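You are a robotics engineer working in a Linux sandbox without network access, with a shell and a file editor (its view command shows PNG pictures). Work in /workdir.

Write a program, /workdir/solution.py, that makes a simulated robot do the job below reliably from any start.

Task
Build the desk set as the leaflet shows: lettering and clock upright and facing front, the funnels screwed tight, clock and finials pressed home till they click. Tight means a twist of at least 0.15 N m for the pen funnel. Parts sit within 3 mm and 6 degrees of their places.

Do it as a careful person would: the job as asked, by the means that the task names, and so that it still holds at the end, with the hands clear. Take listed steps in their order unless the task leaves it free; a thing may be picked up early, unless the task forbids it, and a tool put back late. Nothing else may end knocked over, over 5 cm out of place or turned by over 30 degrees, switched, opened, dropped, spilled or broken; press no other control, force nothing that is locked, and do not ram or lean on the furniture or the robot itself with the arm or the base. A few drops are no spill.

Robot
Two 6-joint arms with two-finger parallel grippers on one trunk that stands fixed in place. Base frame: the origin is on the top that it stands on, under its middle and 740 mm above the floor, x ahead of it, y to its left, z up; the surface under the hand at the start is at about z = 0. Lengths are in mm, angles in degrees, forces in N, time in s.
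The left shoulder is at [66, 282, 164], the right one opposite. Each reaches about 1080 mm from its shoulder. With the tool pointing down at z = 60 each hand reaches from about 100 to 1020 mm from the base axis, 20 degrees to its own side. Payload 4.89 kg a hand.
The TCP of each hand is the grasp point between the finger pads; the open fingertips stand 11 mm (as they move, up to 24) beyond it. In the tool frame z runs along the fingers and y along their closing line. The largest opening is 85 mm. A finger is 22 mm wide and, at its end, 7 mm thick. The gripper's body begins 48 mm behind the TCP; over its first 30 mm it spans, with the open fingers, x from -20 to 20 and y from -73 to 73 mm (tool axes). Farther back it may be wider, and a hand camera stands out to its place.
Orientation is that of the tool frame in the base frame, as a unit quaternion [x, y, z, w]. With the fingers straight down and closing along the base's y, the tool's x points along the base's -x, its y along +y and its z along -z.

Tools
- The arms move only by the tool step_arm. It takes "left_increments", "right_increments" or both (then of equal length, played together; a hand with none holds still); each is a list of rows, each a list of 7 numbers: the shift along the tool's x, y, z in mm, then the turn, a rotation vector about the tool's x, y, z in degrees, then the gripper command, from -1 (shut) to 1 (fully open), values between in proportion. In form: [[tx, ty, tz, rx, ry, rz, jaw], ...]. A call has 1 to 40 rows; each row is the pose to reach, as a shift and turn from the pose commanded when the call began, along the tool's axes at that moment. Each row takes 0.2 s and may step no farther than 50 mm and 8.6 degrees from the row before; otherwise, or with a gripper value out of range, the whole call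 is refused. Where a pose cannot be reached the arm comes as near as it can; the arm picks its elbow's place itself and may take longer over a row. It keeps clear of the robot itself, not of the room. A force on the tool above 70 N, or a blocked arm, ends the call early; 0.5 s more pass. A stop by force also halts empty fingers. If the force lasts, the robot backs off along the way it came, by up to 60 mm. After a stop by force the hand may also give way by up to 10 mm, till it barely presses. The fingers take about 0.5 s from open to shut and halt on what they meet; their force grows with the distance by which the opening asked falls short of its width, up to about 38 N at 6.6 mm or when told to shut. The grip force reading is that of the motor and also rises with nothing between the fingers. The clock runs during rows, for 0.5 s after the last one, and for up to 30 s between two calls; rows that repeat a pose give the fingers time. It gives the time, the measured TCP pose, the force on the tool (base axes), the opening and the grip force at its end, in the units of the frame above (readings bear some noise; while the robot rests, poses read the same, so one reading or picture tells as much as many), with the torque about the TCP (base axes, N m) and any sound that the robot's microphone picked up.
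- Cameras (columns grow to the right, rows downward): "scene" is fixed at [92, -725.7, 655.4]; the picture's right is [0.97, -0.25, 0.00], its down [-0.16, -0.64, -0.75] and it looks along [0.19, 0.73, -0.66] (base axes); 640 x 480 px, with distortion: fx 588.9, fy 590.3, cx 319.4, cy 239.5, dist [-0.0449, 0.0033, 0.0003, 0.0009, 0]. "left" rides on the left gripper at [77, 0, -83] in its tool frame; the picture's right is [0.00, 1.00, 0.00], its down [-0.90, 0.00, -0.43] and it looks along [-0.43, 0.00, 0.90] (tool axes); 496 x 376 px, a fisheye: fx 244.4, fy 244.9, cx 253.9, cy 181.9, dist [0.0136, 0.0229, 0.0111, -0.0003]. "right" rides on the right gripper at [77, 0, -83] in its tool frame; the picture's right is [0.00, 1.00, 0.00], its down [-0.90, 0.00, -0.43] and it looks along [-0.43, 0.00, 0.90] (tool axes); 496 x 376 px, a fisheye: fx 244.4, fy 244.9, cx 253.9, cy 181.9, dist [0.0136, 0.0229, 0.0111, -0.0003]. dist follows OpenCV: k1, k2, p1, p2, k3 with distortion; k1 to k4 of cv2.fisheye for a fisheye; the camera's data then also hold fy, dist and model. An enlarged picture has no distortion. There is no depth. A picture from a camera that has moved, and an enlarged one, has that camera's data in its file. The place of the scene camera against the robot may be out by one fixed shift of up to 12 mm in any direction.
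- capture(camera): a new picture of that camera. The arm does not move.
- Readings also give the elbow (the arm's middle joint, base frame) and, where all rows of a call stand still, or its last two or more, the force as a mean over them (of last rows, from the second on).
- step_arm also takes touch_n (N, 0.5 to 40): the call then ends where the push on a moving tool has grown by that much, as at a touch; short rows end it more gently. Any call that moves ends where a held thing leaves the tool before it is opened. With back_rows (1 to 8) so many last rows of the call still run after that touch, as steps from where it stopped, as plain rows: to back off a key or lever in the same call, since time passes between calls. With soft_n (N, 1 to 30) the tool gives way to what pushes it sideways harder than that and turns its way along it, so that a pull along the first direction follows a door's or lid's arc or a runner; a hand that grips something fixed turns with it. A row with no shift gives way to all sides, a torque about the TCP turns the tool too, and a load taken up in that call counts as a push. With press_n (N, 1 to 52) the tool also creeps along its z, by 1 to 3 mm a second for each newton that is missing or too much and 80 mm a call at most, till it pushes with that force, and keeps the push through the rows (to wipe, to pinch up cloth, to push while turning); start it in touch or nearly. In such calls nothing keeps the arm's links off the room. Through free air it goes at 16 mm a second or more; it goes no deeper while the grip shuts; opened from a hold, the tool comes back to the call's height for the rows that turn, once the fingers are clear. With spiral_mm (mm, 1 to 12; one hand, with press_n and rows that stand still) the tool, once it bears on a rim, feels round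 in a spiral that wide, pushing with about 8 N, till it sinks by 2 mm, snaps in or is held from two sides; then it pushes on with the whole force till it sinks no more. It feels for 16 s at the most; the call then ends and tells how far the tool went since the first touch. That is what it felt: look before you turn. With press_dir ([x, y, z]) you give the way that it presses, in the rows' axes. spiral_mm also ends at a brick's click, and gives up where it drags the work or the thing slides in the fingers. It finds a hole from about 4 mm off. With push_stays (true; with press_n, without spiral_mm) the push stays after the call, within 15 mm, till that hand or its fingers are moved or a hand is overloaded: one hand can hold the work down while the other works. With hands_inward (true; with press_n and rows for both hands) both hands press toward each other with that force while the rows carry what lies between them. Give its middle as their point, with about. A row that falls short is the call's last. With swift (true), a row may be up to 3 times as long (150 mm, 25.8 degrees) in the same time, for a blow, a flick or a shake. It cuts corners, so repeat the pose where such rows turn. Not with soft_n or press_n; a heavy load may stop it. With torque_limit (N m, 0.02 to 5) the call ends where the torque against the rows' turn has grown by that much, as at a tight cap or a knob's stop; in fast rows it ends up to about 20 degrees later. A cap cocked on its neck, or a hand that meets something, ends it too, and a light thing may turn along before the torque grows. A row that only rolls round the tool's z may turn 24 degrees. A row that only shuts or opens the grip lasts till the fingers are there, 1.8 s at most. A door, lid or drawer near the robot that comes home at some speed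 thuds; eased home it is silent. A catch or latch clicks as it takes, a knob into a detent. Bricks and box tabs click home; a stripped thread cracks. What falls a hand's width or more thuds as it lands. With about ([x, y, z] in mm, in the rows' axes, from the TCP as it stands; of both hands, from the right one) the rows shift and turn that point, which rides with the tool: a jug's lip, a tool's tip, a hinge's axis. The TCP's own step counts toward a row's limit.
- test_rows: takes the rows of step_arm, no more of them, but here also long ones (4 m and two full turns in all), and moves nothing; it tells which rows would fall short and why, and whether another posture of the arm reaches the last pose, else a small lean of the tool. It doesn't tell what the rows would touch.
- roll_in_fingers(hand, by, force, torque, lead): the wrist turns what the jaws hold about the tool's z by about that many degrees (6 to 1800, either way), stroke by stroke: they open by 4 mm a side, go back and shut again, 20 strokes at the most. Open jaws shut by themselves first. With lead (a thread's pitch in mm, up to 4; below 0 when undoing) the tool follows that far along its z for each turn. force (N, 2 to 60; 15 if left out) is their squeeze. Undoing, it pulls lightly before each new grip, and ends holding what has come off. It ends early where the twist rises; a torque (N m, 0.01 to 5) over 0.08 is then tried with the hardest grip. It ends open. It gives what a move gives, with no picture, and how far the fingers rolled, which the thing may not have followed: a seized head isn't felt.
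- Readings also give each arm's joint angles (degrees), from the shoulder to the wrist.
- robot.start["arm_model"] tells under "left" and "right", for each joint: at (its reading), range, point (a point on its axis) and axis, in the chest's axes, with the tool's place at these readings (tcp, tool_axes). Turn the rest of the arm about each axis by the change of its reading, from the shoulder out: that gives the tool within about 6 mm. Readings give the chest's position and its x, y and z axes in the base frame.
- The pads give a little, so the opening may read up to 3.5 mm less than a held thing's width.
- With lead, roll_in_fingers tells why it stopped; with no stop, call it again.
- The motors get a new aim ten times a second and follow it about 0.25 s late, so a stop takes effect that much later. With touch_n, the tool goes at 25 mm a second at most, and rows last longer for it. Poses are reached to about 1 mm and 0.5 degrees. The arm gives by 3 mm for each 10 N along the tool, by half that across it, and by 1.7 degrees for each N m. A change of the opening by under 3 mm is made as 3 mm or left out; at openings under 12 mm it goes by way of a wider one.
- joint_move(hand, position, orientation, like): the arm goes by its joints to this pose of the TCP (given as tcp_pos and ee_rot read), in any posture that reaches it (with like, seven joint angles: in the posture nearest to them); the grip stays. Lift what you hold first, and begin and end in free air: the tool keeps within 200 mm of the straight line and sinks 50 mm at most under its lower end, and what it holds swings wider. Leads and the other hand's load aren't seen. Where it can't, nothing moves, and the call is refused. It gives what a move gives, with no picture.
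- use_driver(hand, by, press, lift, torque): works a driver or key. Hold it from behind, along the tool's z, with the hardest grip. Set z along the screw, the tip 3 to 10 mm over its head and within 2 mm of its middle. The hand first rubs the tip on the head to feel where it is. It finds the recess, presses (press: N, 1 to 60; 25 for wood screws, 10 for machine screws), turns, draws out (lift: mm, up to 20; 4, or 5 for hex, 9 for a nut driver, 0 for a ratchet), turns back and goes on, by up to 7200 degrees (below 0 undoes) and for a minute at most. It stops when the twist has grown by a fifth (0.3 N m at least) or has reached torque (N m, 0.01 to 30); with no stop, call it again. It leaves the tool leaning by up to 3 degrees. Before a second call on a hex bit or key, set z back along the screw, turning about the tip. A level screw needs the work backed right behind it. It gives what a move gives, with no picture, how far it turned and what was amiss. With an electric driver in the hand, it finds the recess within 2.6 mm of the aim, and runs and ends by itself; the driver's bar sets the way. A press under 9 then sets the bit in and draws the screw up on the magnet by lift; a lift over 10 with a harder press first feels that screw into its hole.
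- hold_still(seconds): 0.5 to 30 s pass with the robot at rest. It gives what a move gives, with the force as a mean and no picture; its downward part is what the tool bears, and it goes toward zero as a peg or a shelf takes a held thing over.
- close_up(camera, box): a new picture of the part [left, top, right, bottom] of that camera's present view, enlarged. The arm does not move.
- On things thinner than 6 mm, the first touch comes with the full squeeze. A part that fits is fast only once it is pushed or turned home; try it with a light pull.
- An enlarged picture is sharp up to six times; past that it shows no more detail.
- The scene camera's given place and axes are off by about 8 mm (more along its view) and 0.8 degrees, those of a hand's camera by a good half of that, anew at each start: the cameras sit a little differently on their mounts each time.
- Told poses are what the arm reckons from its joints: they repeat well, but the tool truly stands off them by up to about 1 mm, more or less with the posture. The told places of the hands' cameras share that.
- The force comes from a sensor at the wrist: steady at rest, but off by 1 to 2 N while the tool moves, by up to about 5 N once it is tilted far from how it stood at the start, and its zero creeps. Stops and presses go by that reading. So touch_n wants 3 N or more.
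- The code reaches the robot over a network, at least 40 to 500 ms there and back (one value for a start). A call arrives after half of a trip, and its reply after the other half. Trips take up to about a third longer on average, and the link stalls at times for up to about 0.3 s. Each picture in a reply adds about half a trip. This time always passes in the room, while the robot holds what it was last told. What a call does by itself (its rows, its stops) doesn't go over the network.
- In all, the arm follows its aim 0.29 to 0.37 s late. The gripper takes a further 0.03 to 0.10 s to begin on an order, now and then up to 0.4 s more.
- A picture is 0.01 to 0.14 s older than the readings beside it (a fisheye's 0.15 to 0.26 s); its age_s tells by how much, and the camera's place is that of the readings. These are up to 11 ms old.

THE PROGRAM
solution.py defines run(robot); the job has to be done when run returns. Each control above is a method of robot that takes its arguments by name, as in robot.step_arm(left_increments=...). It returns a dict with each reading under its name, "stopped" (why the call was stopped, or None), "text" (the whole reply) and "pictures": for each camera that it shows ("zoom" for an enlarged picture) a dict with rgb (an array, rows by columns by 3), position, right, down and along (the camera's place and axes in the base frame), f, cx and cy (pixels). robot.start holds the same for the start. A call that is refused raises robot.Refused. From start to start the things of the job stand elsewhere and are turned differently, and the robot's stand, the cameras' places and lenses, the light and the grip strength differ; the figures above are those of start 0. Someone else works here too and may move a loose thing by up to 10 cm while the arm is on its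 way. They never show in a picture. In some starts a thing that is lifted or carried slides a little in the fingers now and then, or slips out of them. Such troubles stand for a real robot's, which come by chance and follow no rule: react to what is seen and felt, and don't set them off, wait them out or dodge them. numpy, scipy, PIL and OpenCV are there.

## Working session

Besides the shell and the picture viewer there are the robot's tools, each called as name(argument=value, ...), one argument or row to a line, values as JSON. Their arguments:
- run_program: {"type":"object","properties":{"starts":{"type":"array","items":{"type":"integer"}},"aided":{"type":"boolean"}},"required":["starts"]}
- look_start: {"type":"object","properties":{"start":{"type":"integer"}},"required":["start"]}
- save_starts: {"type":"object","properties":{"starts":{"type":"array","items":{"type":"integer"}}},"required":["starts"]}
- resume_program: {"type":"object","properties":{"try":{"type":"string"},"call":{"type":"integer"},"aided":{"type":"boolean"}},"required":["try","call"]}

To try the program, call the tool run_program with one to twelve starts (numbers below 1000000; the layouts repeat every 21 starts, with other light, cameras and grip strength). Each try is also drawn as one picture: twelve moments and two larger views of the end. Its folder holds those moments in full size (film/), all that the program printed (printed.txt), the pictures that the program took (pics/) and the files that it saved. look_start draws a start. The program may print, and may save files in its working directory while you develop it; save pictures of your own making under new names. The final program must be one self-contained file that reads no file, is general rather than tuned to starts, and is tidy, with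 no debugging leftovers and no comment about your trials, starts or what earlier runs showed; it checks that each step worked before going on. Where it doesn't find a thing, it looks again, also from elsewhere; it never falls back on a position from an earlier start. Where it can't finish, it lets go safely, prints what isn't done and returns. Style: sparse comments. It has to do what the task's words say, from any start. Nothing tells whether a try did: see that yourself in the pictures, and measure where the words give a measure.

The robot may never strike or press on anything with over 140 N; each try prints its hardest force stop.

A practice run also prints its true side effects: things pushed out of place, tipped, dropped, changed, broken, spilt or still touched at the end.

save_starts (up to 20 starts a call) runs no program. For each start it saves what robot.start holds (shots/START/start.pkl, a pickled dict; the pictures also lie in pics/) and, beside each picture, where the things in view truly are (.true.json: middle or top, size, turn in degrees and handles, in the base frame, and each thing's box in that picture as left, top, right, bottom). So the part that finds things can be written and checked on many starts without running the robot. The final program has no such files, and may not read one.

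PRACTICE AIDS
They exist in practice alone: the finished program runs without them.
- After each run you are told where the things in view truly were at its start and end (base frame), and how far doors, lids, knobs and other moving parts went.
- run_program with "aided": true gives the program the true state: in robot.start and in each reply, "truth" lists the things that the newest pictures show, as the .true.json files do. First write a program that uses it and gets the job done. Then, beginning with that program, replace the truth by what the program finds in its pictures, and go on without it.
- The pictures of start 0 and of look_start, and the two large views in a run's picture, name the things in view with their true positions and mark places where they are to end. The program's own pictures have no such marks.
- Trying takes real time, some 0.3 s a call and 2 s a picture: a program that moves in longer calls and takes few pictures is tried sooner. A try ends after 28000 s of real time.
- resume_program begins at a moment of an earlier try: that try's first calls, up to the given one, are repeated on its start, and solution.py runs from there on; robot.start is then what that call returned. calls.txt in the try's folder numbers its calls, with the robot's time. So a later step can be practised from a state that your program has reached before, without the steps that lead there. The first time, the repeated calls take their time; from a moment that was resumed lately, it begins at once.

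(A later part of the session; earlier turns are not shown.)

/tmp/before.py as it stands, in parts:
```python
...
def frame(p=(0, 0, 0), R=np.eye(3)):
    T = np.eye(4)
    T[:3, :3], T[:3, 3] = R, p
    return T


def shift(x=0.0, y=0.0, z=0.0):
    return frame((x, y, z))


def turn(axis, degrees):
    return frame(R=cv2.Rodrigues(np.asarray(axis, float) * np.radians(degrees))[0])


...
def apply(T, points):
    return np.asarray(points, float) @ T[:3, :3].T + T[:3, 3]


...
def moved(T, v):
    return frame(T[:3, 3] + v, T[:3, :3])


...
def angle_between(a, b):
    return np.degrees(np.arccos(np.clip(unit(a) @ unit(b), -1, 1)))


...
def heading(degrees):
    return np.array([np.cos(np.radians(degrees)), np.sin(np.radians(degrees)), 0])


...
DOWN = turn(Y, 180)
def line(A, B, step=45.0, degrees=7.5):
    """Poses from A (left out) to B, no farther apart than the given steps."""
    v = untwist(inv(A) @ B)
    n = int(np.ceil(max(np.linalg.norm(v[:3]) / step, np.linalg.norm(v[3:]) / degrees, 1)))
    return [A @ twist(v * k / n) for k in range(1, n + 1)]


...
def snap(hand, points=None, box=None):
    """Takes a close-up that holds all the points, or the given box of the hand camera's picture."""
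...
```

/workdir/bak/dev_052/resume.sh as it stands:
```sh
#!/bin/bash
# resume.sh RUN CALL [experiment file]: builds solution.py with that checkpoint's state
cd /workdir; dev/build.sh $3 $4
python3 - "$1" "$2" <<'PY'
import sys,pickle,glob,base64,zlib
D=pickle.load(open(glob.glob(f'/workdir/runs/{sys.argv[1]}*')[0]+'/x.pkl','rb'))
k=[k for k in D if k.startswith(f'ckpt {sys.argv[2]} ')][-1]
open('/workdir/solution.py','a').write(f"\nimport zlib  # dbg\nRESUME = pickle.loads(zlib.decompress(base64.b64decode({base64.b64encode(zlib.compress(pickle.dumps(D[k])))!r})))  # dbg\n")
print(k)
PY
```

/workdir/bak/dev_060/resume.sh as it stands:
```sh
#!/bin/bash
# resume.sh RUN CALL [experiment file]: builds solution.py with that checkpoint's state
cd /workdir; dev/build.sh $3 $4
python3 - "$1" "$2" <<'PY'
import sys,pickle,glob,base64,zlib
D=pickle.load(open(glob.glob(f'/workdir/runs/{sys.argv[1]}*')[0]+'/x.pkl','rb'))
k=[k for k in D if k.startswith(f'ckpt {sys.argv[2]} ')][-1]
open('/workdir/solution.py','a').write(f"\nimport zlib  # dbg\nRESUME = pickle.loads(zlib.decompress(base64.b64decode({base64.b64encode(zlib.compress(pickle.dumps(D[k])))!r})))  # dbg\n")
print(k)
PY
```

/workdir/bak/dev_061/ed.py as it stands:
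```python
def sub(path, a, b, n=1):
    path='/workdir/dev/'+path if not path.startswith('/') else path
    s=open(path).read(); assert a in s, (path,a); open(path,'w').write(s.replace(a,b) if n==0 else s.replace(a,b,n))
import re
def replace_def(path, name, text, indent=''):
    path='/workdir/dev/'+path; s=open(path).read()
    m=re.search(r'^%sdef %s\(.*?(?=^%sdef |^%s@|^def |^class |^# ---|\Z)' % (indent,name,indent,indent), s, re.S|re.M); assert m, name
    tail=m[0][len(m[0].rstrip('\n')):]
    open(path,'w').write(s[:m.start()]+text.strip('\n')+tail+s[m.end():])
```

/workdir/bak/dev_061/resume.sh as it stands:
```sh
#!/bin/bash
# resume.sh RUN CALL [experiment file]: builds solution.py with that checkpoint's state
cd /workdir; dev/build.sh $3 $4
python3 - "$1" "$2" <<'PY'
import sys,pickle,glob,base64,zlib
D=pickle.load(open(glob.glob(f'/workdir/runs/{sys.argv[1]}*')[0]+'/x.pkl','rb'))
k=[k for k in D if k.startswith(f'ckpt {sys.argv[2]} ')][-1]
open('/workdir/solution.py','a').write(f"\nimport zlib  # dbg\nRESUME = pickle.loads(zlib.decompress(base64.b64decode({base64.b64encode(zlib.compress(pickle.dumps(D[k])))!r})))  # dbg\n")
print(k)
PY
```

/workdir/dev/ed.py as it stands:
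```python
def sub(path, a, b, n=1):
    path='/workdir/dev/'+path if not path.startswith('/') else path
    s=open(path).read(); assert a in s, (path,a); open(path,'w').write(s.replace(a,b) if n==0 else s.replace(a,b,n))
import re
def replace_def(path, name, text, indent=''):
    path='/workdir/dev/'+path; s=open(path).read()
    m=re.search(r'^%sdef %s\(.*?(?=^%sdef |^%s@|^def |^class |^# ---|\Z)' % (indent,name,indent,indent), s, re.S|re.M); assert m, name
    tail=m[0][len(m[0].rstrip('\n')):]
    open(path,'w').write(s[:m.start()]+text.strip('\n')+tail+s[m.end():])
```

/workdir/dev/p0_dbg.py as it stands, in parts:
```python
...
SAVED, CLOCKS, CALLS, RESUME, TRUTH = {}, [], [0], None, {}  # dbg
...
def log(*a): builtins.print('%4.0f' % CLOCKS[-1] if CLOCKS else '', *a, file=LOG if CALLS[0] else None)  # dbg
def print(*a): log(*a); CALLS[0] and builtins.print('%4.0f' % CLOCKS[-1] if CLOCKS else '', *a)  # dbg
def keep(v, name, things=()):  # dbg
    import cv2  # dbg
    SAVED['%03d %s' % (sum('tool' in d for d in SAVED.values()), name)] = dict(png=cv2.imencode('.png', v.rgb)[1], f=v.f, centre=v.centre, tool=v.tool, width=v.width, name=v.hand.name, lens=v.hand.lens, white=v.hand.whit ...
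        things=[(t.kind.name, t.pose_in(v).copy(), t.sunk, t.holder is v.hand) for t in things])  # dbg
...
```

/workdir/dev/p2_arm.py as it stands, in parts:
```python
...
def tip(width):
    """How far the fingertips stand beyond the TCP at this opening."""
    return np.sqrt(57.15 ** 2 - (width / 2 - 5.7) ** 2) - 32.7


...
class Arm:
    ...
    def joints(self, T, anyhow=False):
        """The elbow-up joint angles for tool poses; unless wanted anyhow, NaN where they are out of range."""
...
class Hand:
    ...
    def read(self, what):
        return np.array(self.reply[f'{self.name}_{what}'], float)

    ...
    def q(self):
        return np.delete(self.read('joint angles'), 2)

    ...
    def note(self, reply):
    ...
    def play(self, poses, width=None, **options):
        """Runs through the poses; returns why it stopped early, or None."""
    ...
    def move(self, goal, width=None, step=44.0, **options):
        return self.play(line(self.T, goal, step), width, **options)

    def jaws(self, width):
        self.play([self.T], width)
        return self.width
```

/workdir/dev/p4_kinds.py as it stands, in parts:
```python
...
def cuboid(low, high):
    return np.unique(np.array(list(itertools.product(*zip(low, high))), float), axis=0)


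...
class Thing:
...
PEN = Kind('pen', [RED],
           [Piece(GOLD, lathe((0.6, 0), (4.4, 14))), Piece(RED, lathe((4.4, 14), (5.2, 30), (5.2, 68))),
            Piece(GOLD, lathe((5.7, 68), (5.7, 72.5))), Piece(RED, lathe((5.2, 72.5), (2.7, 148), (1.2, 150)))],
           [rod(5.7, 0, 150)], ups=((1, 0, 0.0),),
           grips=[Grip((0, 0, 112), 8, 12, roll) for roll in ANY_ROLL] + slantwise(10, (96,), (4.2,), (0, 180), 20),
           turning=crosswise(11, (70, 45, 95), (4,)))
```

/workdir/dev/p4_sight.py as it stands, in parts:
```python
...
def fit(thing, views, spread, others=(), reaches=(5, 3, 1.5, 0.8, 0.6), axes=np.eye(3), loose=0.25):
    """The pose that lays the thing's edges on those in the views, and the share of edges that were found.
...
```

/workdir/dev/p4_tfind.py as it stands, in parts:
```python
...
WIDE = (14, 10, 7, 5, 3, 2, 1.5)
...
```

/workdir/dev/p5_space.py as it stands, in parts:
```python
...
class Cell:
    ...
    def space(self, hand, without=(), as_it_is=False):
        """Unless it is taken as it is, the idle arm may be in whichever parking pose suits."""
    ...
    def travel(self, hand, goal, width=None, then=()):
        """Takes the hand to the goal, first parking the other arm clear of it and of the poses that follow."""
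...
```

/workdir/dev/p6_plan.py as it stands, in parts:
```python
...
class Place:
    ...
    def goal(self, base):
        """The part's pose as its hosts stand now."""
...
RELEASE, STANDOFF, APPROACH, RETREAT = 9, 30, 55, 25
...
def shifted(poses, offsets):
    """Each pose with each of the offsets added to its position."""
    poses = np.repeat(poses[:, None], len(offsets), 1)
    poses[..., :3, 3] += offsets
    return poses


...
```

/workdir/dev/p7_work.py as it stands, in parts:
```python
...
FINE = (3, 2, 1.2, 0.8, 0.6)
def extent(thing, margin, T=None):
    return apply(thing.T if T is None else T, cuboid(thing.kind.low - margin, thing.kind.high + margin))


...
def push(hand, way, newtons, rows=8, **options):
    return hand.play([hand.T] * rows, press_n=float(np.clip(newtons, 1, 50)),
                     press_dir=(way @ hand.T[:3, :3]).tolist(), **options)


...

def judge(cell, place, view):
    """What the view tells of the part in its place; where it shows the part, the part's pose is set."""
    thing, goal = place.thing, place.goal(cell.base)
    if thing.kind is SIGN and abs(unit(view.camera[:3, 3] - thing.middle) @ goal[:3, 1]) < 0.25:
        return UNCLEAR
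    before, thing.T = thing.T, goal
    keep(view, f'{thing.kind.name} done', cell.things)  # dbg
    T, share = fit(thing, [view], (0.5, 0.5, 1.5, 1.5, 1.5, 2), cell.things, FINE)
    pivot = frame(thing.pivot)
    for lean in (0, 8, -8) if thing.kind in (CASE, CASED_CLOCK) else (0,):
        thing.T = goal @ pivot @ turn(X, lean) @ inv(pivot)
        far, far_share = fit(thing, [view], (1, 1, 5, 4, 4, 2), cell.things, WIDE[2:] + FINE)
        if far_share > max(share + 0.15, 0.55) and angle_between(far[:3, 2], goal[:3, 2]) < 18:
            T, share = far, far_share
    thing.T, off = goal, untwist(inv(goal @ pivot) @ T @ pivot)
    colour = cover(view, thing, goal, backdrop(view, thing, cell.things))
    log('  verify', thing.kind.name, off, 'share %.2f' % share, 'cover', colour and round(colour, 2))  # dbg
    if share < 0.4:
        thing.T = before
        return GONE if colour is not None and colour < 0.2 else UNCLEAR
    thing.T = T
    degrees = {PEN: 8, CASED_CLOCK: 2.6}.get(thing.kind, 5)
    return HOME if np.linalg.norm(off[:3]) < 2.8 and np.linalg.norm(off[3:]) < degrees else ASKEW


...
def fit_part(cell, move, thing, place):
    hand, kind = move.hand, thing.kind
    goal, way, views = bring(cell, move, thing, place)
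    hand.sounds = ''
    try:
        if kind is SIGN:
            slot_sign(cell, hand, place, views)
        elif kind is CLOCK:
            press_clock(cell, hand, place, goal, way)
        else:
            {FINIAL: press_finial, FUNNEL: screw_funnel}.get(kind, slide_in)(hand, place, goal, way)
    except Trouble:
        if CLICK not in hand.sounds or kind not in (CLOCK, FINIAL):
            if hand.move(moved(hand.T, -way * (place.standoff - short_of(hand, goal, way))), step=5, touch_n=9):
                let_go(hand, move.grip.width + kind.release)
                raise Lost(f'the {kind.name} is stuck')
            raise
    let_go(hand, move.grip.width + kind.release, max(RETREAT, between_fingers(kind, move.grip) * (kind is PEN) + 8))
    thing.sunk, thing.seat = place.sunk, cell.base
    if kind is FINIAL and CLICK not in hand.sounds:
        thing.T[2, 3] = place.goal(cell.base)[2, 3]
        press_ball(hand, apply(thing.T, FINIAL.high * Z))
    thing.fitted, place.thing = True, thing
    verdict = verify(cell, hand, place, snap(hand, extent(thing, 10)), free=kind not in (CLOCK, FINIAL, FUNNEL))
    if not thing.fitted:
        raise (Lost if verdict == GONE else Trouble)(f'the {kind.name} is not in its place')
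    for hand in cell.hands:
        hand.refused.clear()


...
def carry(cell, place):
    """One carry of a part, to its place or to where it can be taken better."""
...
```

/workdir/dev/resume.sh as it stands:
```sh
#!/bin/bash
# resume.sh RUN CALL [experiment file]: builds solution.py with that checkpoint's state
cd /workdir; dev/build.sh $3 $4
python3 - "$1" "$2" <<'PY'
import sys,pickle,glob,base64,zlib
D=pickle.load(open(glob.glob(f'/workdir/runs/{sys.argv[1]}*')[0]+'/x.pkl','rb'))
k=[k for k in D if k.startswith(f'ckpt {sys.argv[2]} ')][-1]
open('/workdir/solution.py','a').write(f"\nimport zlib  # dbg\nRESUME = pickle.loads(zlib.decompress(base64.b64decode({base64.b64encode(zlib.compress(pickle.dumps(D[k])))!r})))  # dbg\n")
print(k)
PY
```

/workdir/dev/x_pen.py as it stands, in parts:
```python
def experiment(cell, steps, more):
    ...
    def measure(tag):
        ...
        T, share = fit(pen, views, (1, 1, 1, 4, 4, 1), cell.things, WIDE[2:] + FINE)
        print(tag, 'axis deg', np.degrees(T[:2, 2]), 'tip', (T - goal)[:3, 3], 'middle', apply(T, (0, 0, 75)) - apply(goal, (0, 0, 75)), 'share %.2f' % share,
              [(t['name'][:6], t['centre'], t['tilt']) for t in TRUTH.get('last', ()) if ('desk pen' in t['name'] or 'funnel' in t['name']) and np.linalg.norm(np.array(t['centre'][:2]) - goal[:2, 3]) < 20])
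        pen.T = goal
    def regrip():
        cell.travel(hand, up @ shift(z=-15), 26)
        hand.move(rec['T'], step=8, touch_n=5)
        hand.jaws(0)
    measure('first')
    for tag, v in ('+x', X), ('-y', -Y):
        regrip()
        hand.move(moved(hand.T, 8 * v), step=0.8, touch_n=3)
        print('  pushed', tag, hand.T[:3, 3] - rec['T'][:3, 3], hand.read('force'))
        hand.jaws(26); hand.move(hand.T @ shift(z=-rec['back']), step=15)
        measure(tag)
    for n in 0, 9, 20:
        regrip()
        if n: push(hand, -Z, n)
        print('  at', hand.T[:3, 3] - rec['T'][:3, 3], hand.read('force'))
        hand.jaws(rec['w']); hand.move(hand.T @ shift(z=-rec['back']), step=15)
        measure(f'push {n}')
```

```bash
cd /workdir; python3 - <<'E'
s=open('dev/x_pen.py').read()
i=s.index("    measure('first')")
s=s[:i]+'''    measure('first')
    centre = frame(np.r_[place.goal(cell.base)[:2, 3], rec['T'][2, 3]], rec['T'][:3, :3])
    print('closing', centre[:3, 1], 'off', (rec['T'] - centre)[:3, 3])
    def cross(order, w=0):
        for a in order:
            hand.move(centre @ turn(Z, a))
            hand.jaws(w); hand.jaws(28)
    for k, (order, w) in enumerate([((90,), 0), ((90, 0), 0), ((90, 0, 90), 0), ((90, 0), 9.5)]):
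        for az in 30, 150, 270:
            regrip()
            hand.move(moved(hand.T, 5 * heading(az + 20 * k)), step=0.8)
            hand.jaws(28)
            hand.move(centre)
            if len(order) == 1: hand.jaws(w); hand.jaws(28)
            cross(order, w)
            at = (hand.T - centre)[:2, 3]
            hand.move(hand.T @ shift(z=-rec['back']), step=15)
            measure(f'{order} {w} {az} {at}')
'''
open('dev/x_pen.py','w').write(s)
E
dev/resume.sh 061_start114 462 x_pen.py
```

```text
ckpt 462 held pen
```

resume_program(
  try="061_start114",
  call=462,
  aided=true,
)

```text
start 114: the program ran to its end; ended at 1993 s after 245 calls; force stops 0; side effects: none; picture: runs/063_start114/film.png
truly, at the start (base frame, mm): marble base middle [293.0, 10.0, 20.0], turned -86.0 degrees; brass rosette middle [406.0, -114.0, 5.0], turned -29.0 degrees; desk pen middle [340.0, 287.0, 81.0], turned -76.0 degrees; slotted pillar middle [194.0, 252.0, 51.0], turned -76.0 degrees; brass rosette middle [128.0, -51.0, 5.0], turned 174.0 degrees; desk pen middle [355.0, 235.0, 81.0], turned -76.0 degrees; slotted pillar middle [208.0, 198.0, 51.0], turned -166.0 degrees; engraved sign middle [274.0, 243.0, 41.0], turned -76.0 degrees; clock case middle [154.0, 40.0, 11.0], turned 15.0 degrees; pen funnel middle [346.0, -196.0, 42.0], turned -103.0 degrees; ball finial middle [210.0, -164.0, 25.0], turned -103.0 degrees; pen funnel middle [318.0, -260.0, 23.0], turned -59.0 degrees; ball finial middle [197.0, -219.0, 25.0], turned -103.0 degrees; clock insert middle [420.0, -29.0, 9.0], turned 105.0 degrees; desk set leaflet middle [595.0, 43.0, 133.0], turned -83.0 degrees; pen barrel middle [399.0, -419.0, 49.0], turned -90.0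 degrees
truly, at the end (base frame, mm): marble base middle [292.0, 10.0, 20.0], turned -87.0 degrees; brass rosette middle [315.0, -77.0, 27.0], turned -18.0 degrees; desk pen middle [316.0, -79.0, 122.0], turned -112.0 degrees; slotted pillar middle [261.0, -38.0, 39.0], turned 93.0 degrees; brass rosette middle [305.0, 99.0, 27.0], turned 154.0 degrees; desk pen middle [304.0, 97.0, 122.0], turned -103.0 degrees; slotted pillar middle [256.0, 54.0, 39.0], turned -86.0 degrees; engraved sign middle [258.0, 8.0, 43.0], turned -87.0 degrees; clock case middle [318.0, 11.0, 56.0], turned -86.0 degrees; pen funnel middle [305.0, 99.0, 61.0], turned -87.0 degrees; ball finial middle [256.0, 54.0, 75.0], turned -80.0 degrees; pen funnel middle [315.0, -77.0, 61.0], turned 97.0 degrees; ball finial middle [261.0, -38.0, 75.0], turned -92.0 degrees; clock insert middle [306.0, 10.0, 72.0], turned -86.0 degrees; trim board middle [271.0, -208.0, 11.0], turned -103.0 degrees; desk set leaflet middle [595.0, 43.0, 133.0], turned -83.0 degrees
[ 1.55 -1.99] tip [-0.8   1.13  0.38] middle [ 1.22 -1.47  0.31] share 0.94 [('desk p', [316.0, -79.0, 122.0], 2), ('pen fu', [315.0, -77.0, 61.0], 0)]
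1367 closing [ 0.89 -0.45  0.  ] off [-0.19 -0.55  0.  ]
1416 (90,) 0 30 [-0.29 -0.05] axis deg [2.58 1.02] tip [-1.24  0.16  0.24] middle [2.14 1.5  0.15] share 0.95 [('desk p', [317.0, -76.0, 122.0], 3), ('pen fu', [315.0, -77.0, 61.0], 0)]
1465 (90,) 0 150 [ 0.31 -0.05] axis deg [2.86 2.96] tip [-1.41 -0.75  0.52] middle [2.33 3.13 0.33] share 0.95 [('desk p', [318.0, -74.0, 122.0], 4), ('pen fu', [315.0, -77.0, 61.0], 0)]
1515 (90,) 0 270 [ 0.31 -0.35] axis deg [ 2.03 -0.42] tip [-0.95  0.44  0.73] middle [ 1.71 -0.11  0.68] share 0.92 [('desk p', [317.0, -78.0, 122.0], 2), ('pen fu', [315.0, -77.0, 61.0], 0)]
1564 (90, 0) 0 30 [-0.09 -0.45] axis deg [2.86 2.99] tip [-1.5  -0.46  0.85] middle [2.24 3.46 0.65] share 0.94 [('desk p', [317.0, -74.0, 122.0], 4), ('pen fu', [315.0, -77.0, 61.0], 0)]
1613 (90, 0) 0 150 [-0.09 -0.15] axis deg [1.66 2.29] tip [-0.72  0.01  1.  ] middle [1.45 3.01 0.91] share 0.95 [('desk p', [317.0, -75.0, 122.0], 3), ('pen fu', [315.0, -77.0, 61.0], 0)]
1662 (90, 0) 0 270 [0.31 0.25] axis deg [1.71 1.42] tip [-1.14  0.59  1.  ] middle [1.1  2.45 0.94] share 0.96 [('desk p', [316.0, -75.0, 122.0], 2), ('pen fu', [315.0, -77.0, 61.0], 0)]
1724 (90, 0, 90) 0 30 [-0.09  0.25] axis deg [1.87 1.9 ] tip [-0.85  0.17  1.06] middle [1.6  2.66 0.98] share 0.95 [('desk p', [317.0, -75.0, 122.0], 3), ('pen fu', [315.0, -77.0, 61.0], 0)]
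1786 (90, 0, 90) 0 150 [ 0.21 -0.15] axis deg [1.57 1.52] tip [-0.65  0.53  1.08] middle [1.41 2.52 1.03] share 0.97 [('desk p', [317.0, -75.0, 122.0], 2), ('pen fu', [315.0, -77.0, 61.0], 0)]
1847 (90, 0, 90) 0 270 [-0.09  0.15] axis deg [ 2.95 -0.56] tip [-1.27  0.87  0.64] middle [2.59 0.14 0.54] share 0.92 [('desk p', [318.0, -78.0, 122.0], 3), ('pen fu', [315.0, -77.0, 61.0], 0)]
1896 (90, 0) 9.5 30 [ 0.21 -0.15] axis deg [1.53 2.4 ] tip [-0.63 -0.14  1.03] middle [1.37 3.01 0.94] share 0.96 [('desk p', [317.0, -75.0, 122.0], 3), ('pen fu', [315.0, -77.0, 61.0], 0)]
1943 (90, 0) 9.5 150 [ 0.31 -0.15] axis deg [ 0.67 -0.51] tip [-0.4   0.57  1.04] middle [ 0.48 -0.1   1.03] share 0.91 [('desk p', [316.0, -78.0, 122.0], 1), ('pen fu', [315.0, -77.0, 61.0], 0)]
1992 (90, 0) 9.5 270 [-0.29 -0.15] axis deg [ 1.66 -1.72] tip [-0.95  1.05  0.82] middle [ 1.22 -1.2   0.76] share 0.93 [('desk p', [316.0, -79.0, 122.0], 2), ('pen fu', [315.0, -77.0, 61.0], 0)]
```

```bash
cd /workdir; sed -n 128,165p dev/p4_kinds.py; sed -n 60,150p dev/p4_sight.py; grep -n -A22 "^def snap" dev/p3_view.py
```

```text
        """The pose on the level z = 0 with this direction of the part upward and its middle over the origin."""
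        R = turn(unit(np.cross(up, Z)) if abs(up[2]) < 0.999 else Y, angle_between(up, Z))
        return moved(R, np.r_[-apply(R, self.middle)[:2], -apply(R, self.points)[:, 2].min()])


class Thing:
    def __init__(self, kind, T, sunk=-50.0, seat=None):
        self.kind, self.T, self.sunk, self.seat = kind, T, sunk, seat
        self.holder, self.settled, self.oriented, self.fitted, self.laid = None, False, False, False, []

    @property
    def pieces(self):
        return [piece for piece in self.kind.pieces if self.oriented or not piece.mark]

    @property
    def middle(self):
        return apply(self.T, self.kind.middle)

    @property
    def pivot(self):
        """The point about which the part may lean: between the pads, or in the hole that it stands in."""
        if self.holder:
            return self.holder.held.point
        depth = self.sunk - self.T[2, 3]
        return Z * depth / 2 if depth > 0 else self.kind.middle

    def pose_in(self, view):
        return view.tool @ self.holder.held.pose if self.holder is view.hand else self.T

    def middle_in(self, view):
        return apply(self.pose_in(view), self.kind.middle)

    def blocks(self):
        return [(self.T @ T, half) for T, half in self.kind.blocks]


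def socket(x, y, half_x, half_y):
    return [Piece(GOLD, plate(x, y, TOP, half_x + 1.15, half_y + 1.15), 1, Z),
        P = points[side] + share * (np.roll(points, -1, 0) - points)[side]
        at, normal = view.project(P, camera), unit(sides[side][:, ::-1] * [1, -1])
        normal *= np.sign(dot(normal, at - uv.mean(0)))
        inner, outer = (canvas[tuple(np.clip(np.round(at + s * normal).astype(int), 0, len(canvas) - 1).T[::-1])]
                        for s in (-1.4, 1.8))
        border = colours[outer] != piece.colour
        keep = (inner == OWN + k) & (outer < OWN + k) & (P[:, 2] > thing.sunk + 0.3)
        keep &= border | (piece.colour == PLAIN) | (piece.face is not None)
        if keep.any():
            found.append((piece, P[keep], at[keep], normal[keep], border[keep]))
    return found


def find_edges(view, piece, at, normal, border, reach):
    """For each point, the way in pixels to the edge along its normal, and how surely it is that edge."""
    half = int(np.ceil(reach)) + 4
    steps = np.arange(-half, half + 1.0)
    u, v = np.float32(at.T[:, :, None] + normal.T[:, :, None] * steps)
    colour = cv2.remap(view.balanced, u, v, cv2.INTER_LINEAR, borderMode=cv2.BORDER_REPLICATE)
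    slope = np.linalg.norm(colour[:, 4:-2] - colour[:, 2:-4], axis=2)
    sure = ramp(slope, 0.015, 0.06)
    if piece.colour != PLAIN or piece.against:
        like = cv2.remap(view.mask(piece.against or piece.colour), u, v, cv2.INTER_LINEAR,
                         borderMode=cv2.BORDER_REPLICATE)
        like = like / (-255 if piece.against else 255)
        drop = np.maximum(like[:, :-6] - like[:, 6:], like[:, 1:-5] - like[:, 5:-1])
        sure = sure * np.where(border[:, None] | bool(piece.against), np.clip(2 * drop + 0.1, 0.02, 1), 1)
    score = np.sqrt(slope) * sure * np.exp(-0.7 * (steps[3:-3] / max(reach, 2)) ** 2)
    rows, best = np.arange(len(at)), np.clip(score.argmax(1), 1, score.shape[1] - 2)
    for _ in range(2):
        best = np.clip(best + np.argmax([slope[rows, best + d] for d in (-1, 0, 1)], 0) - 1, 1, score.shape[1] - 2)
    a, b, c = (slope[rows, best + d] for d in (-1, 0, 1))
    return steps[3 + best] + np.clip(0.5 * (c - a) / np.maximum(2 * b - a - c, 1e-6), -1, 1), sure[rows, best]


def fit(thing, views, spread, others=(), reaches=(5, 3, 1.5, 0.8, 0.6), axes=np.eye(3), loose=0.25):
    """The pose that lays the thing's edges on those in the views, and the share of edges that were found.

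    spread tells how far the pose may be from the thing's present one (three shifts and three turns about the axes).
    loose is how far each view but the last may be off. In each view the outline may also be a little fat or lean.
    """
    T, centre = thing.T.copy(), thing.pivot
    scenes = [backdrop(v, thing, others) for v in views]
    both = np.kron(np.eye(2), axes)
    give = np.array([[loose, loose, 0.12]] * (len(views) - 1) + [[0.05, 0.05, 0.12]])
    prior = np.diag(np.r_[np.zeros(6), give.ravel() ** -2.0])
    prior[:6, :6] = both @ np.diag(np.array(spread, float) ** -2) @ both.T
    slips, shares = np.zeros((len(views), 3)), []
    for reach in reaches:
        middle = apply(T, centre)
        H, shares = prior.copy(), []
        g = -prior @ np.r_[middle - apply(thing.T, centre), rotvec(T @ inv(thing.T)), slips.ravel()]
        for k, view in enumerate(views):
            across = np.linalg.svd(unit(middle - view.camera[:3, 3])[None])[2][1:]
            camera, scale = moved(view.camera, -slips[k, :2] @ across), view.scale(middle)
            rows = []
            for piece, P, at, normal, border in outline(view, camera, T, thing, scenes[k]):
                way, sure = find_edges(view, piece, at, normal, border, max(reach * scale, 2))
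                m = np.c_[normal, -dot(normal, at - view.centre) / view.f] @ camera[:3, :3].T
                fat = np.full(len(P), 1.0 if piece.face is None else 0.0)
                error = way * apply(inv(camera), P)[:, 2] / view.f - fat * slips[k, 2]
                rows.append(np.c_[m, np.radians(np.cross(P - middle, m)), m @ across.T, fat,
                                  error, sure, 0 * fat + piece.trust])
            if not rows:
                continue
            rows = np.vstack(rows)
            J, (error, sure, trust) = rows[:, :9], rows[:, 9:].T
            noise = 0.07 + 0.35 / scale
            weight = (trust * sure / (1 + (error / max(0.45 * reach, 2 * noise)) ** 2)
                      * min(1, 25 / len(rows)) / noise ** 2)
            own = np.r_[0:6, 6 + 3 * k:9 + 3 * k]
            H[np.ix_(own, own)] += J.T @ (J * weight[:, None])
            g[own] += J.T @ (weight * error)
            shares.append(np.average((sure > 0.35) * (np.abs(error) < 0.2 + 1.3 / scale), weights=trust)
                          * min(1, len(rows) / 12))
        step = np.linalg.solve(H, g)
        T = frame(middle + step[:3]) @ turn(step[3:6], 1) @ frame(-middle) @ T
        slips += step[6:].reshape(-1, 3)
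    return T, float(np.mean(sorted(shares)[len(shares) // 3:])) if shares else 0.0


def stencil(view, thing, T, scene=None):
    """Weights that pick out the thing's main colour at this pose: their corner, the weights, and the colours drawn."""
    drawn = sketch(view, view.camera, T, thing.pieces, thing.sunk)
    corners = np.vstack([uv for _, _, uv in drawn])
    rim = int(np.clip(2.0 * view.scale(T[:3, 3]), 2, 8))
    low = np.clip(corners.min(0) - rim - 2, 0, len(view.rgb)).astype(int)
    high = np.clip(corners.max(0) + rim + 3, 0, len(view.rgb)).astype(int)
    if np.prod(high - low) < 0.6 * np.prod(np.ptp(corners, axis=0)) + 20:
        return None
    window = np.s_[low[1]:high[1], low[0]:high[0]]
89:def snap(hand, points=None, box=None):
90-    """Takes a close-up that holds all the points, or the given box of the hand camera's picture."""
91-    optics = hand.optics
92-    rows, columns = optics['rgb'].shape[:2]
93-    if box is None:
94-        c = apply(inv(hand.T @ hand.lens), points)
95-        angle = np.arctan2(np.hypot(c[:, 0], c[:, 1]), c[:, 2])
96-        angle = angle * (1 + sum(k * angle ** (2 * i + 2) for i, k in enumerate(optics['dist'])))
97-        uv = [optics['cx'], optics['cy']] + optics['f'] * angle[:, None] * unit(c[:, :2])
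98-        half = min(max(np.ptp(uv, axis=0).max() / 2, 36), rows / 2 - 1)
99-        middle = np.clip((uv.min(0) + uv.max(0)) / 2, half, [columns - 1 - half, rows - 1 - half])
100-        box = np.r_[middle - half, middle + half]
101-    picture = hand.robot.close_up(camera=hand.name, box=[int(v) for v in box])['pictures']['zoom']
102-    return View(picture, hand)
```

```bash
cd /workdir; cat > dev/x_pen.py <<'E'
def experiment(cell, steps, more):
    place = next(p for p in steps if not p.thing)
    pen = next(h for h in cell.hands if h.held).held.thing
    g = globals(); orig = g['let_go']; mode = {}
    def lean(hand, tag):
        goal = place.goal(cell.base)
        probe = Thing(PEN, goal, place.sunk, cell.base)
        v = snap(hand, apply(goal, cuboid((-12, -12, 45), (12, 12, 150))))
        T, share = fit(probe, [v], (0.3, 0.3, 0.3, 4, 4, 0.1), [t for t in cell.things if t is not pen], WIDE[2:] + FINE)
        keep(v, 'lean', [Thing(PEN, T, place.sunk)])
        tr = [(t['centre'][:2], t['tilt']) for t in TRUTH.get('last', ()) if 'desk pen' in t['name'] and np.linalg.norm(np.array(t['centre'][:2]) - goal[:2, 3]) < 20]
        print('   ', tag, np.degrees(hand.T[:3, :2].T @ T[:3, 2]), '%.2f' % share, tr)
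    def spy(hand, w, back=RETREAT):
        n = mode['n']
        if n > 0: push(hand, -Z, n)
        if n < 0: hand.move(moved(hand.T, 3 * Z)); hand.jaws(0)
        P = hand.T @ hand.held.pose
        print('mode', n, 'held lean', np.degrees(hand.T[:3, :2].T @ P[:3, 2]), 'off', hand.T[:3, :3].T @ (apply(P, (0, 0, 112)) - apply(place.goal(cell.base), (0, 0, 112))), 'F', hand.read('force'))
        thing = hand.held.thing
        thing.T, thing.holder, hand.held = P, None, None
        lean(hand, 'held')
        hand.jaws(w)
        lean(hand, 'open')
        hand.note(cell.robot.hold_still(seconds=10)); lean(hand, '+10')
        hand.move(hand.T @ shift(z=-back), step=15); lean(hand, 'up')
        hand.note(cell.robot.hold_still(seconds=30)); lean(hand, '+30')
    g['let_go'] = spy
    for n in 0, 20, -1, 0, 30, -1, 20:
        mode['n'] = n
        try:
            carry(cell, place)
        except Trouble as e:
            print('trouble', e)
        place.thing, pen.fitted = None, False
E
dev/resume.sh 061_start114 462 x_pen.py
```

```text
ckpt 462 held pen
```

resume_program(
  try="061_start114",
  call=462,
  aided=true,
)

```text
start 114: the program ran to its end; ended at 1832 s after 155 calls; force stops 0; side effects: none; picture: runs/064_start114/film.png
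truly, at the start (base frame, mm): marble base middle [293.0, 10.0, 20.0], turned -86.0 degrees; brass rosette middle [406.0, -114.0, 5.0], turned -29.0 degrees; desk pen middle [340.0, 287.0, 81.0], turned -76.0 degrees; slotted pillar middle [194.0, 252.0, 51.0], turned -76.0 degrees; brass rosette middle [128.0, -51.0, 5.0], turned 174.0 degrees; desk pen middle [355.0, 235.0, 81.0], turned -76.0 degrees; slotted pillar middle [208.0, 198.0, 51.0], turned -166.0 degrees; engraved sign middle [274.0, 243.0, 41.0], turned -76.0 degrees; clock case middle [154.0, 40.0, 11.0], turned 15.0 degrees; pen funnel middle [346.0, -196.0, 42.0], turned -103.0 degrees; ball finial middle [210.0, -164.0, 25.0], turned -103.0 degrees; pen funnel middle [318.0, -260.0, 23.0], turned -59.0 degrees; ball finial middle [197.0, -219.0, 25.0], turned -103.0 degrees; clock insert middle [420.0, -29.0, 9.0], turned 105.0 degrees; desk set leaflet middle [595.0, 43.0, 133.0], turned -83.0 degrees; pen barrel middle [399.0, -419.0, 49.0], turned -90.0 degrees
truly, at the end (base frame, mm): marble base middle [292.0, 10.0, 20.0], turned -87.0 degrees; brass rosette middle [315.0, -77.0, 27.0], turned -18.0 degrees; desk pen middle [316.0, -75.0, 122.0], turned -116.0 degrees; slotted pillar middle [261.0, -38.0, 39.0], turned 93.0 degrees; brass rosette middle [305.0, 99.0, 27.0], turned 154.0 degrees; desk pen middle [304.0, 97.0, 122.0], turned -103.0 degrees; slotted pillar middle [256.0, 54.0, 39.0], turned -86.0 degrees; engraved sign middle [258.0, 8.0, 43.0], turned -87.0 degrees; clock case middle [318.0, 11.0, 56.0], turned -86.0 degrees; pen funnel middle [305.0, 99.0, 61.0], turned -88.0 degrees; ball finial middle [256.0, 54.0, 75.0], turned -80.0 degrees; pen funnel middle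 [315.0, -77.0, 61.0], turned 97.0 degrees; ball finial middle [261.0, -38.0, 75.0], turned -92.0 degrees; clock insert middle [306.0, 10.0, 72.0], turned -86.0 degrees; trim board middle [271.0, -208.0, 11.0], turned -103.0 degrees; desk set leaflet middle [595.0, 43.0, 133.0], turned -83.0 degrees
1344 mode 0 held lean [-0.01  0.07] off [ 0.    0.09 -0.92] F [0.5 0.3 9.2]
1344     held [-1.19  0.81] 0.67 [([315.0, -78.0], 0)]
1347     open [-1.42  1.61] 0.80 [([316.0, -78.0], 1)]
1359     +10 [-1.48  1.61] 0.81 [([316.0, -78.0], 1)]
1362     up [-1.17  1.29] 0.75 [([316.0, -78.0], 1)]
1394     +30 [-1.14  1.28] 0.77 [([316.0, -78.0], 1)]
1447 mode 20 held lean [-0.27 -0.03] off [ 0.96  1.3  -0.37] F [ 0.3  0.6 20.7]
1447     held [-0.03  0.75] 0.69 [([316.0, -76.0], 1)]
1451     open [0.52 1.46] 0.84 [([316.0, -76.0], 1)]
1462     +10 [0.4  1.54] 0.85 [([316.0, -76.0], 1)]
1466     up [0.53 1.  ] 0.75 [([316.0, -76.0], 1)]
1497     +30 [0.51 1.03] 0.75 [([316.0, -76.0], 1)]
1514 trouble the pen is not where it was
1563 mode 0 held lean [-0.35 -0.05] off [-0.33  0.9  -0.49] F [-0.4  0.7  7.5]
1563     held [-0.61  0.98] 0.79 [([316.0, -77.0], 1)]
1566     open [-0.4   1.02] 0.90 [([316.0, -78.0], 1)]
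1578     +10 [-0.42  1.01] 0.89 [([316.0, -78.0], 1)]
1581     up [-1.03  0.97] 0.81 [([316.0, -78.0], 1)]
1612     +30 [-1.01  0.98] 0.82 [([316.0, -78.0], 1)]
1628 trouble the pen is not where it was
1679 mode -1 held lean [-0.22 -0.55] off [0.39 0.16 0.  ] F [ 0.1 -0.9  3.2]
1679     held [-0.63 -0.31] 0.71 [([315.0, -77.0], 0)]
1682     open [-1.21 -1.24] 0.81 [([316.0, -78.0], 1)]
1694     +10 [-1.2  -1.24] 0.81 [([316.0, -78.0], 1)]
1696     up [-1.48 -1.3 ] 0.75 [([316.0, -78.0], 1)]
1728     +30 [-1.47 -1.29] 0.75 [([316.0, -78.0], 1)]
1780 mode 20 held lean [0.17 0.25] off [-1.1   1.34 -0.83] F [ 0.4  0.9 17.5]
1780     held [-0.92  1.16] 0.73 [([316.0, -76.0], 2)]
1784     open [-0.93  1.84] 0.79 [([316.0, -75.0], 2)]
1796     +10 [-0.92  1.86] 0.78 [([316.0, -75.0], 2)]
1798     up [-0.58  1.71] 0.76 [([316.0, -75.0], 2)]
1830     +30 [-0.6   1.71] 0.76 [([316.0, -75.0], 2)]
```

```bash
cd /workdir; cat > /tmp/e.py <<'E'
import sys; sys.path.insert(0,'dev')
from ed import *
sub('p7_work.py','''def judge(cell, place, view):''','''def straighten_pen(cell, hand, place):
    """A pen stays at any lean in its funnel, so one that leans has its top nudged back by an open finger."""
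    pen, goal, width = place.thing, place.goal(cell.base), 36
    top = frame(apply(goal, PEN.high * Z))
    for _ in range(3):
        pen.T = goal
        view = snap(hand, extent(pen, 6))
        pen.T, share = fit(pen, [view], (0.3, 0.3, 0.3, 4, 4, 0.1), cell.things, WIDE[2:] + FINE)
        axis = pen.T[:3, 2]
        keep(view, 'pen lean', [pen])  # dbg
        log('  lean', np.degrees(axis[:2]), 'share %.2f' % share)  # dbg
        if share < 0.3 or angle_between(axis, Z) < 1.5:
            return
        toward = np.degrees(np.arctan2(axis[1], axis[0]))
        tools = np.array([top @ turn(Z, toward + a) @ DOWN @ shift(z=12 - tip(width)) for a in (90, -90)])
        stroke = (3 - width / 2) * heading(toward)
        slack = cell.space(hand, [pen]).slack(shifted(tools, [0 * Z, stroke, 28 * Z]), width).min(1)
        if slack.max() < 0:
            return
        tool = min(tools[slack >= 0], key=lambda T: np.abs(hand.arm.joints(T) - hand.q).sum())
        cell.travel(hand, moved(tool, 28 * Z), width, [tool])
        if not hand.move(tool, step=5, touch_n=4):
            hand.play(line(hand.T, moved(tool, stroke), 1.5) + line(moved(tool, stroke), tool, 3), touch_n=4)
        hand.move(moved(tool, 28 * Z), step=10)


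def judge(cell, place, view):''')
sub('p7_work.py','''    thing.fitted, place.thing = True, thing
    verdict''','''    thing.fitted, place.thing = True, thing
    if kind is PEN:
        straighten_pen(cell, hand, place)
    verdict''')
E
python3 /tmp/e.py; grep -n -A6 "^def shifted" dev/p*.py; cat > dev/x_pen.py <<'E'
def experiment(cell, steps, more):
    place = next(p for p in steps if not p.thing)
    hand = next(h for h in cell.hands if h.held)
    rec = {}
    g = globals(); orig = g['let_go']
    def spy(h, w, back=RETREAT):
        rec['T'], rec['w'], rec['back'] = h.T, w, back
        orig(h, w, back)
    g['let_go'] = spy
    carry(cell, place)
    g['let_go'] = orig
    pen = place.thing
    up = rec['T'] @ shift(z=-rec['back'])
    def truth(tag):
        snap(hand, extent(pen, 6)); goal = place.goal(cell.base)
        print(tag, [(t['centre'], t['tilt']) for t in TRUTH.get('last', ()) if 'desk pen' in t['name'] and np.linalg.norm(np.array(t['centre'][:2]) - goal[:2, 3]) < 20])
    truth('first')
    for az in range(10, 360, 45):
        cell.travel(hand, up @ shift(z=-15), 26)
        hand.move(rec['T'], step=8, touch_n=5)
        hand.jaws(0)
        hand.move(moved(hand.T, 4.5 * heading(az)), step=0.8)
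        hand.jaws(22); hand.move(hand.T @ shift(z=-rec['back']), step=15); hand.move(up)
        truth(f'{az} staged')
        straighten_pen(cell, hand, place)
        truth(f'{az}   after')
E
dev/resume.sh 061_start114 462 x_pen.py
```

```text
dev/p6_plan.py:74:def shifted(poses, offsets):
dev/p6_plan.py-75-    """Each pose with each of the offsets added to its position."""
dev/p6_plan.py-76-    poses = np.repeat(poses[:, None], len(offsets), 1)
dev/p6_plan.py-77-    poses[..., :3, 3] += offsets
dev/p6_plan.py-78-    return poses
dev/p6_plan.py-79-
dev/p6_plan.py-80-
ckpt 462 held pen
```

resume_program(
  try="061_start114",
  call=462,
  aided=true,
)

```text
start 114: the program ran to its end; ended at 1774 s after 194 calls; force stops 0; side effects: none; picture: runs/065_start114/film.png
truly, at the start (base frame, mm): marble base middle [293.0, 10.0, 20.0], turned -86.0 degrees; brass rosette middle [406.0, -114.0, 5.0], turned -29.0 degrees; desk pen middle [340.0, 287.0, 81.0], turned -76.0 degrees; slotted pillar middle [194.0, 252.0, 51.0], turned -76.0 degrees; brass rosette middle [128.0, -51.0, 5.0], turned 174.0 degrees; desk pen middle [355.0, 235.0, 81.0], turned -76.0 degrees; slotted pillar middle [208.0, 198.0, 51.0], turned -166.0 degrees; engraved sign middle [274.0, 243.0, 41.0], turned -76.0 degrees; clock case middle [154.0, 40.0, 11.0], turned 15.0 degrees; pen funnel middle [346.0, -196.0, 42.0], turned -103.0 degrees; ball finial middle [210.0, -164.0, 25.0], turned -103.0 degrees; pen funnel middle [318.0, -260.0, 23.0], turned -59.0 degrees; ball finial middle [197.0, -219.0, 25.0], turned -103.0 degrees; clock insert middle [420.0, -29.0, 9.0], turned 105.0 degrees; desk set leaflet middle [595.0, 43.0, 133.0], turned -83.0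 degrees; pen barrel middle [399.0, -419.0, 49.0], turned -90.0 degrees
truly, at the end (base frame, mm): marble base middle [292.0, 10.0, 20.0], turned -87.0 degrees; brass rosette middle [315.0, -77.0, 27.0], turned -18.0 degrees; desk pen middle [317.0, -79.0, 122.0], turned -113.0 degrees; slotted pillar middle [261.0, -38.0, 39.0], turned 93.0 degrees; brass rosette middle [305.0, 99.0, 27.0], turned 154.0 degrees; desk pen middle [304.0, 97.0, 122.0], turned -103.0 degrees; slotted pillar middle [256.0, 54.0, 39.0], turned -86.0 degrees; engraved sign middle [258.0, 8.0, 43.0], turned -87.0 degrees; clock case middle [318.0, 11.0, 56.0], turned -86.0 degrees; pen funnel middle [305.0, 99.0, 61.0], turned -88.0 degrees; ball finial middle [256.0, 54.0, 75.0], turned -80.0 degrees; pen funnel middle [315.0, -77.0, 61.0], turned 97.0 degrees; ball finial middle [261.0, -38.0, 75.0], turned -92.0 degrees; clock insert middle [306.0, 10.0, 72.0], turned -86.0 degrees; trim board middle [271.0, -208.0, 11.0], turned -103.0 degrees; desk set leaflet middle [595.0, 43.0, 133.0], turned -83.0 degrees
1375 first [([315.0, -78.0, 122.0], 1)]
1395 10 staged [([318.0, -77.0, 122.0], 3)]
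1431 10   after [([316.0, -79.0, 122.0], 2)]
1450 55 staged [([317.0, -75.0, 122.0], 3)]
1487 55   after [([317.0, -75.0, 122.0], 2)]
1506 100 staged [([315.0, -74.0, 122.0], 3)]
1521 100   after [([315.0, -77.0, 122.0], 1)]
1542 145 staged [([314.0, -76.0, 122.0], 2)]
1578 145   after [([316.0, -79.0, 122.0], 1)]
1596 190 staged [([313.0, -79.0, 122.0], 3)]
1623 190   after [([315.0, -77.0, 122.0], 0)]
1644 235 staged [([314.0, -80.0, 122.0], 3)]
1660 235   after [([315.0, -77.0, 122.0], 1)]
1682 280 staged [([316.0, -80.0, 122.0], 3)]
1719 280   after [([317.0, -79.0, 122.0], 2)]
1737 325 staged [([317.0, -80.0, 122.0], 3)]
1773 325   after [([317.0, -79.0, 122.0], 3)]
```

```bash
cd /workdir; cat runs/065_start114/log.txt | cut -c1-150 | tail -50
```

```text
1331   host [ 0.   -0.01 -0.07 -0.06 -0.06 -0.01] share 1.00
1334   load [ 0.02  0.02 -0.04  0.08  0.02 -0.  ] shares [0.79 0.76 8.  ] 8.8
1334   base [-0.03  0.23 -0.14  0.    0.   -0.05] share 1.00
1334   host [-0.32  0.25 -0.03  0.39  0.6   0.01] share 0.88
1337   above [ 0.07 -0.47  0.72 -0.13  0.13  0.26] push 0.1
1339   above [ 0.21 -0.2  -0.08  0.3  -0.14  0.26] push 0.5
1344   slid None False short 0.88 [ 0.07  0.87 -0.88  0.19 -0.61  0.1 ] F [0.1 0.2 9.4] 
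1349   lean [ 1.83 -1.07] share 0.81
1363   lean [ 1.16 -1.35] share 0.78
1375   lean [ 0.51 -1.24] share 0.81
1375   verify pen [-0.    0.31 -0.03 -0.42  1.23  0.08] share 0.84 cover 0.28
1375 first [([315.0, -78.0, 122.0], 1)]
1395 10 staged [([318.0, -77.0, 122.0], 3)]
1395   lean [ 3.19 -0.55] share 0.81
1408   lean [ 1.7  -1.56] share 0.83
1420   lean [ 1.55 -1.62] share 0.80
1431 10   after [([316.0, -79.0, 122.0], 2)]
1450 55 staged [([317.0, -75.0, 122.0], 3)]
1450   lean [1.99 1.63] share 0.80
1464   lean [2.05 1.63] share 0.85
1476   lean [2.07 1.59] share 0.84
1487 55   after [([317.0, -75.0, 122.0], 2)]
1506 100 staged [([315.0, -74.0, 122.0], 3)]
1506   lean [-0.06  3.14] share 0.79
1521   lean [0.43 0.48] share 0.76
1521 100   after [([315.0, -77.0, 122.0], 1)]
1542 145 staged [([314.0, -76.0, 122.0], 2)]
1542   lean [-1.23  0.91] share 0.83
1554   lean [ 0.77 -1.33] share 0.79
1566   lean [ 0.84 -1.39] share 0.80
1578 145   after [([316.0, -79.0, 122.0], 1)]
1596 190 staged [([313.0, -79.0, 122.0], 3)]
1596   lean [-2.44 -2.72] share 0.83
1612   lean [-1.49 -1.55] share 0.90
1623   lean [ 0.16 -0.39] share 0.86
1623 190   after [([315.0, -77.0, 122.0], 0)]
1644 235 staged [([314.0, -80.0, 122.0], 3)]
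1644   lean [-1.33 -3.16] share 0.84
1660   lean [-0.47 -0.29] share 0.78
1660 235   after [([315.0, -77.0, 122.0], 1)]
1682 280 staged [([316.0, -80.0, 122.0], 3)]
1682   lean [ 0.89 -3.58] share 0.83
1697   lean [ 1.16 -2.08] share 0.77
1708   lean [ 1.2  -2.08] share 0.80
1719 280   after [([317.0, -79.0, 122.0], 2)]
1737 325 staged [([317.0, -80.0, 122.0], 3)]
1737   lean [ 1.89 -3.17] share 0.81
1751   lean [ 1.46 -2.21] share 0.81
1762   lean [ 1.42 -2.38] share 0.80
1773 325   after [([317.0, -79.0, 122.0], 3)]
```

```bash
cd /workdir; cat > /tmp/e.py <<'E'
import sys; sys.path.insert(0,'dev')
from ed import *
sub('p7_work.py','''        stroke = (3 - width / 2) * heading(toward)
''','''        # Short of going a little past the middle, the pen falls back.
        stroke = (1 - width / 2) * heading(toward)
''')
sub('p7_work.py','''            hand.play(line(hand.T, moved(tool, stroke), 1.5) + line(moved(tool, stroke), tool, 3), touch_n=4)
''','''            hand.play(line(hand.T, moved(tool, stroke), 1.5) + [moved(tool, stroke)] * 2, touch_n=4)
            log('  nudged', hand.reply['stopped'], (hand.T - moved(tool, stroke))[:3, 3] @ heading(toward), hand.width, hand.q[5].round())  # dbg
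            hand.move(tool, step=4)
''')
E
python3 /tmp/e.py; dev/resume.sh 061_start114 462 x_pen.py
```

```text
ckpt 462 held pen
```

resume_program(
  try="061_start114",
  call=462,
  aided=true,
)

```text
start 114: the program ran to its end; ended at 1694 s after 159 calls; force stops 0; side effects: none; picture: runs/066_start114/film.png
truly, at the start (base frame, mm): marble base middle [293.0, 10.0, 20.0], turned -86.0 degrees; brass rosette middle [406.0, -114.0, 5.0], turned -29.0 degrees; desk pen middle [340.0, 287.0, 81.0], turned -76.0 degrees; slotted pillar middle [194.0, 252.0, 51.0], turned -76.0 degrees; brass rosette middle [128.0, -51.0, 5.0], turned 174.0 degrees; desk pen middle [355.0, 235.0, 81.0], turned -76.0 degrees; slotted pillar middle [208.0, 198.0, 51.0], turned -166.0 degrees; engraved sign middle [274.0, 243.0, 41.0], turned -76.0 degrees; clock case middle [154.0, 40.0, 11.0], turned 15.0 degrees; pen funnel middle [346.0, -196.0, 42.0], turned -103.0 degrees; ball finial middle [210.0, -164.0, 25.0], turned -103.0 degrees; pen funnel middle [318.0, -260.0, 23.0], turned -59.0 degrees; ball finial middle [197.0, -219.0, 25.0], turned -103.0 degrees; clock insert middle [420.0, -29.0, 9.0], turned 105.0 degrees; desk set leaflet middle [595.0, 43.0, 133.0], turned -83.0 degrees; pen barrel middle [399.0, -419.0, 49.0], turned -90.0 degrees
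truly, at the end (base frame, mm): marble base middle [292.0, 10.0, 20.0], turned -87.0 degrees; brass rosette middle [315.0, -77.0, 27.0], turned -18.0 degrees; desk pen middle [314.0, -76.0, 122.0], turned -113.0 degrees; slotted pillar middle [261.0, -38.0, 39.0], turned 93.0 degrees; brass rosette middle [305.0, 99.0, 27.0], turned 154.0 degrees; desk pen middle [304.0, 97.0, 122.0], turned -103.0 degrees; slotted pillar middle [256.0, 54.0, 39.0], turned -86.0 degrees; engraved sign middle [258.0, 8.0, 43.0], turned -87.0 degrees; clock case middle [318.0, 11.0, 56.0], turned -86.0 degrees; pen funnel middle [305.0, 99.0, 61.0], turned -88.0 degrees; ball finial middle [256.0, 54.0, 75.0], turned -80.0 degrees; pen funnel middle [315.0, -77.0, 61.0], turned 97.0 degrees; ball finial middle [261.0, -38.0, 75.0], turned -92.0 degrees; clock insert middle [306.0, 10.0, 72.0], turned -86.0 degrees; trim board middle [271.0, -208.0, 11.0], turned -103.0 degrees; desk set leaflet middle [595.0, 43.0, 133.0], turned -83.0 degrees
1365 first [([314.0, -77.0, 122.0], 1)]
1384 10 staged [([318.0, -76.0, 122.0], 3)]
1400 10   after [([314.0, -76.0, 122.0], 1)]
1420 55 staged [([317.0, -75.0, 122.0], 4)]
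1438 55   after [([314.0, -78.0, 122.0], 1)]
1459 100 staged [([316.0, -75.0, 122.0], 2)]
1511 100   after [([317.0, -80.0, 122.0], 4)]
1532 145 staged [([313.0, -79.0, 122.0], 4)]
1549 145   after [([316.0, -76.0, 122.0], 1)]
1570 190 staged [([313.0, -77.0, 122.0], 2)]
1587 190   after [([316.0, -75.0, 122.0], 2)]
1607 235 staged [([316.0, -79.0, 122.0], 2)]
1622 235   after [([314.0, -76.0, 122.0], 1)]
1642 280 staged [([316.0, -80.0, 122.0], 3)]
1658 280   after [([314.0, -76.0, 122.0], 1)]
1678 325 staged [([318.0, -78.0, 122.0], 3)]
1692 325   after [([314.0, -76.0, 122.0], 1)]
```

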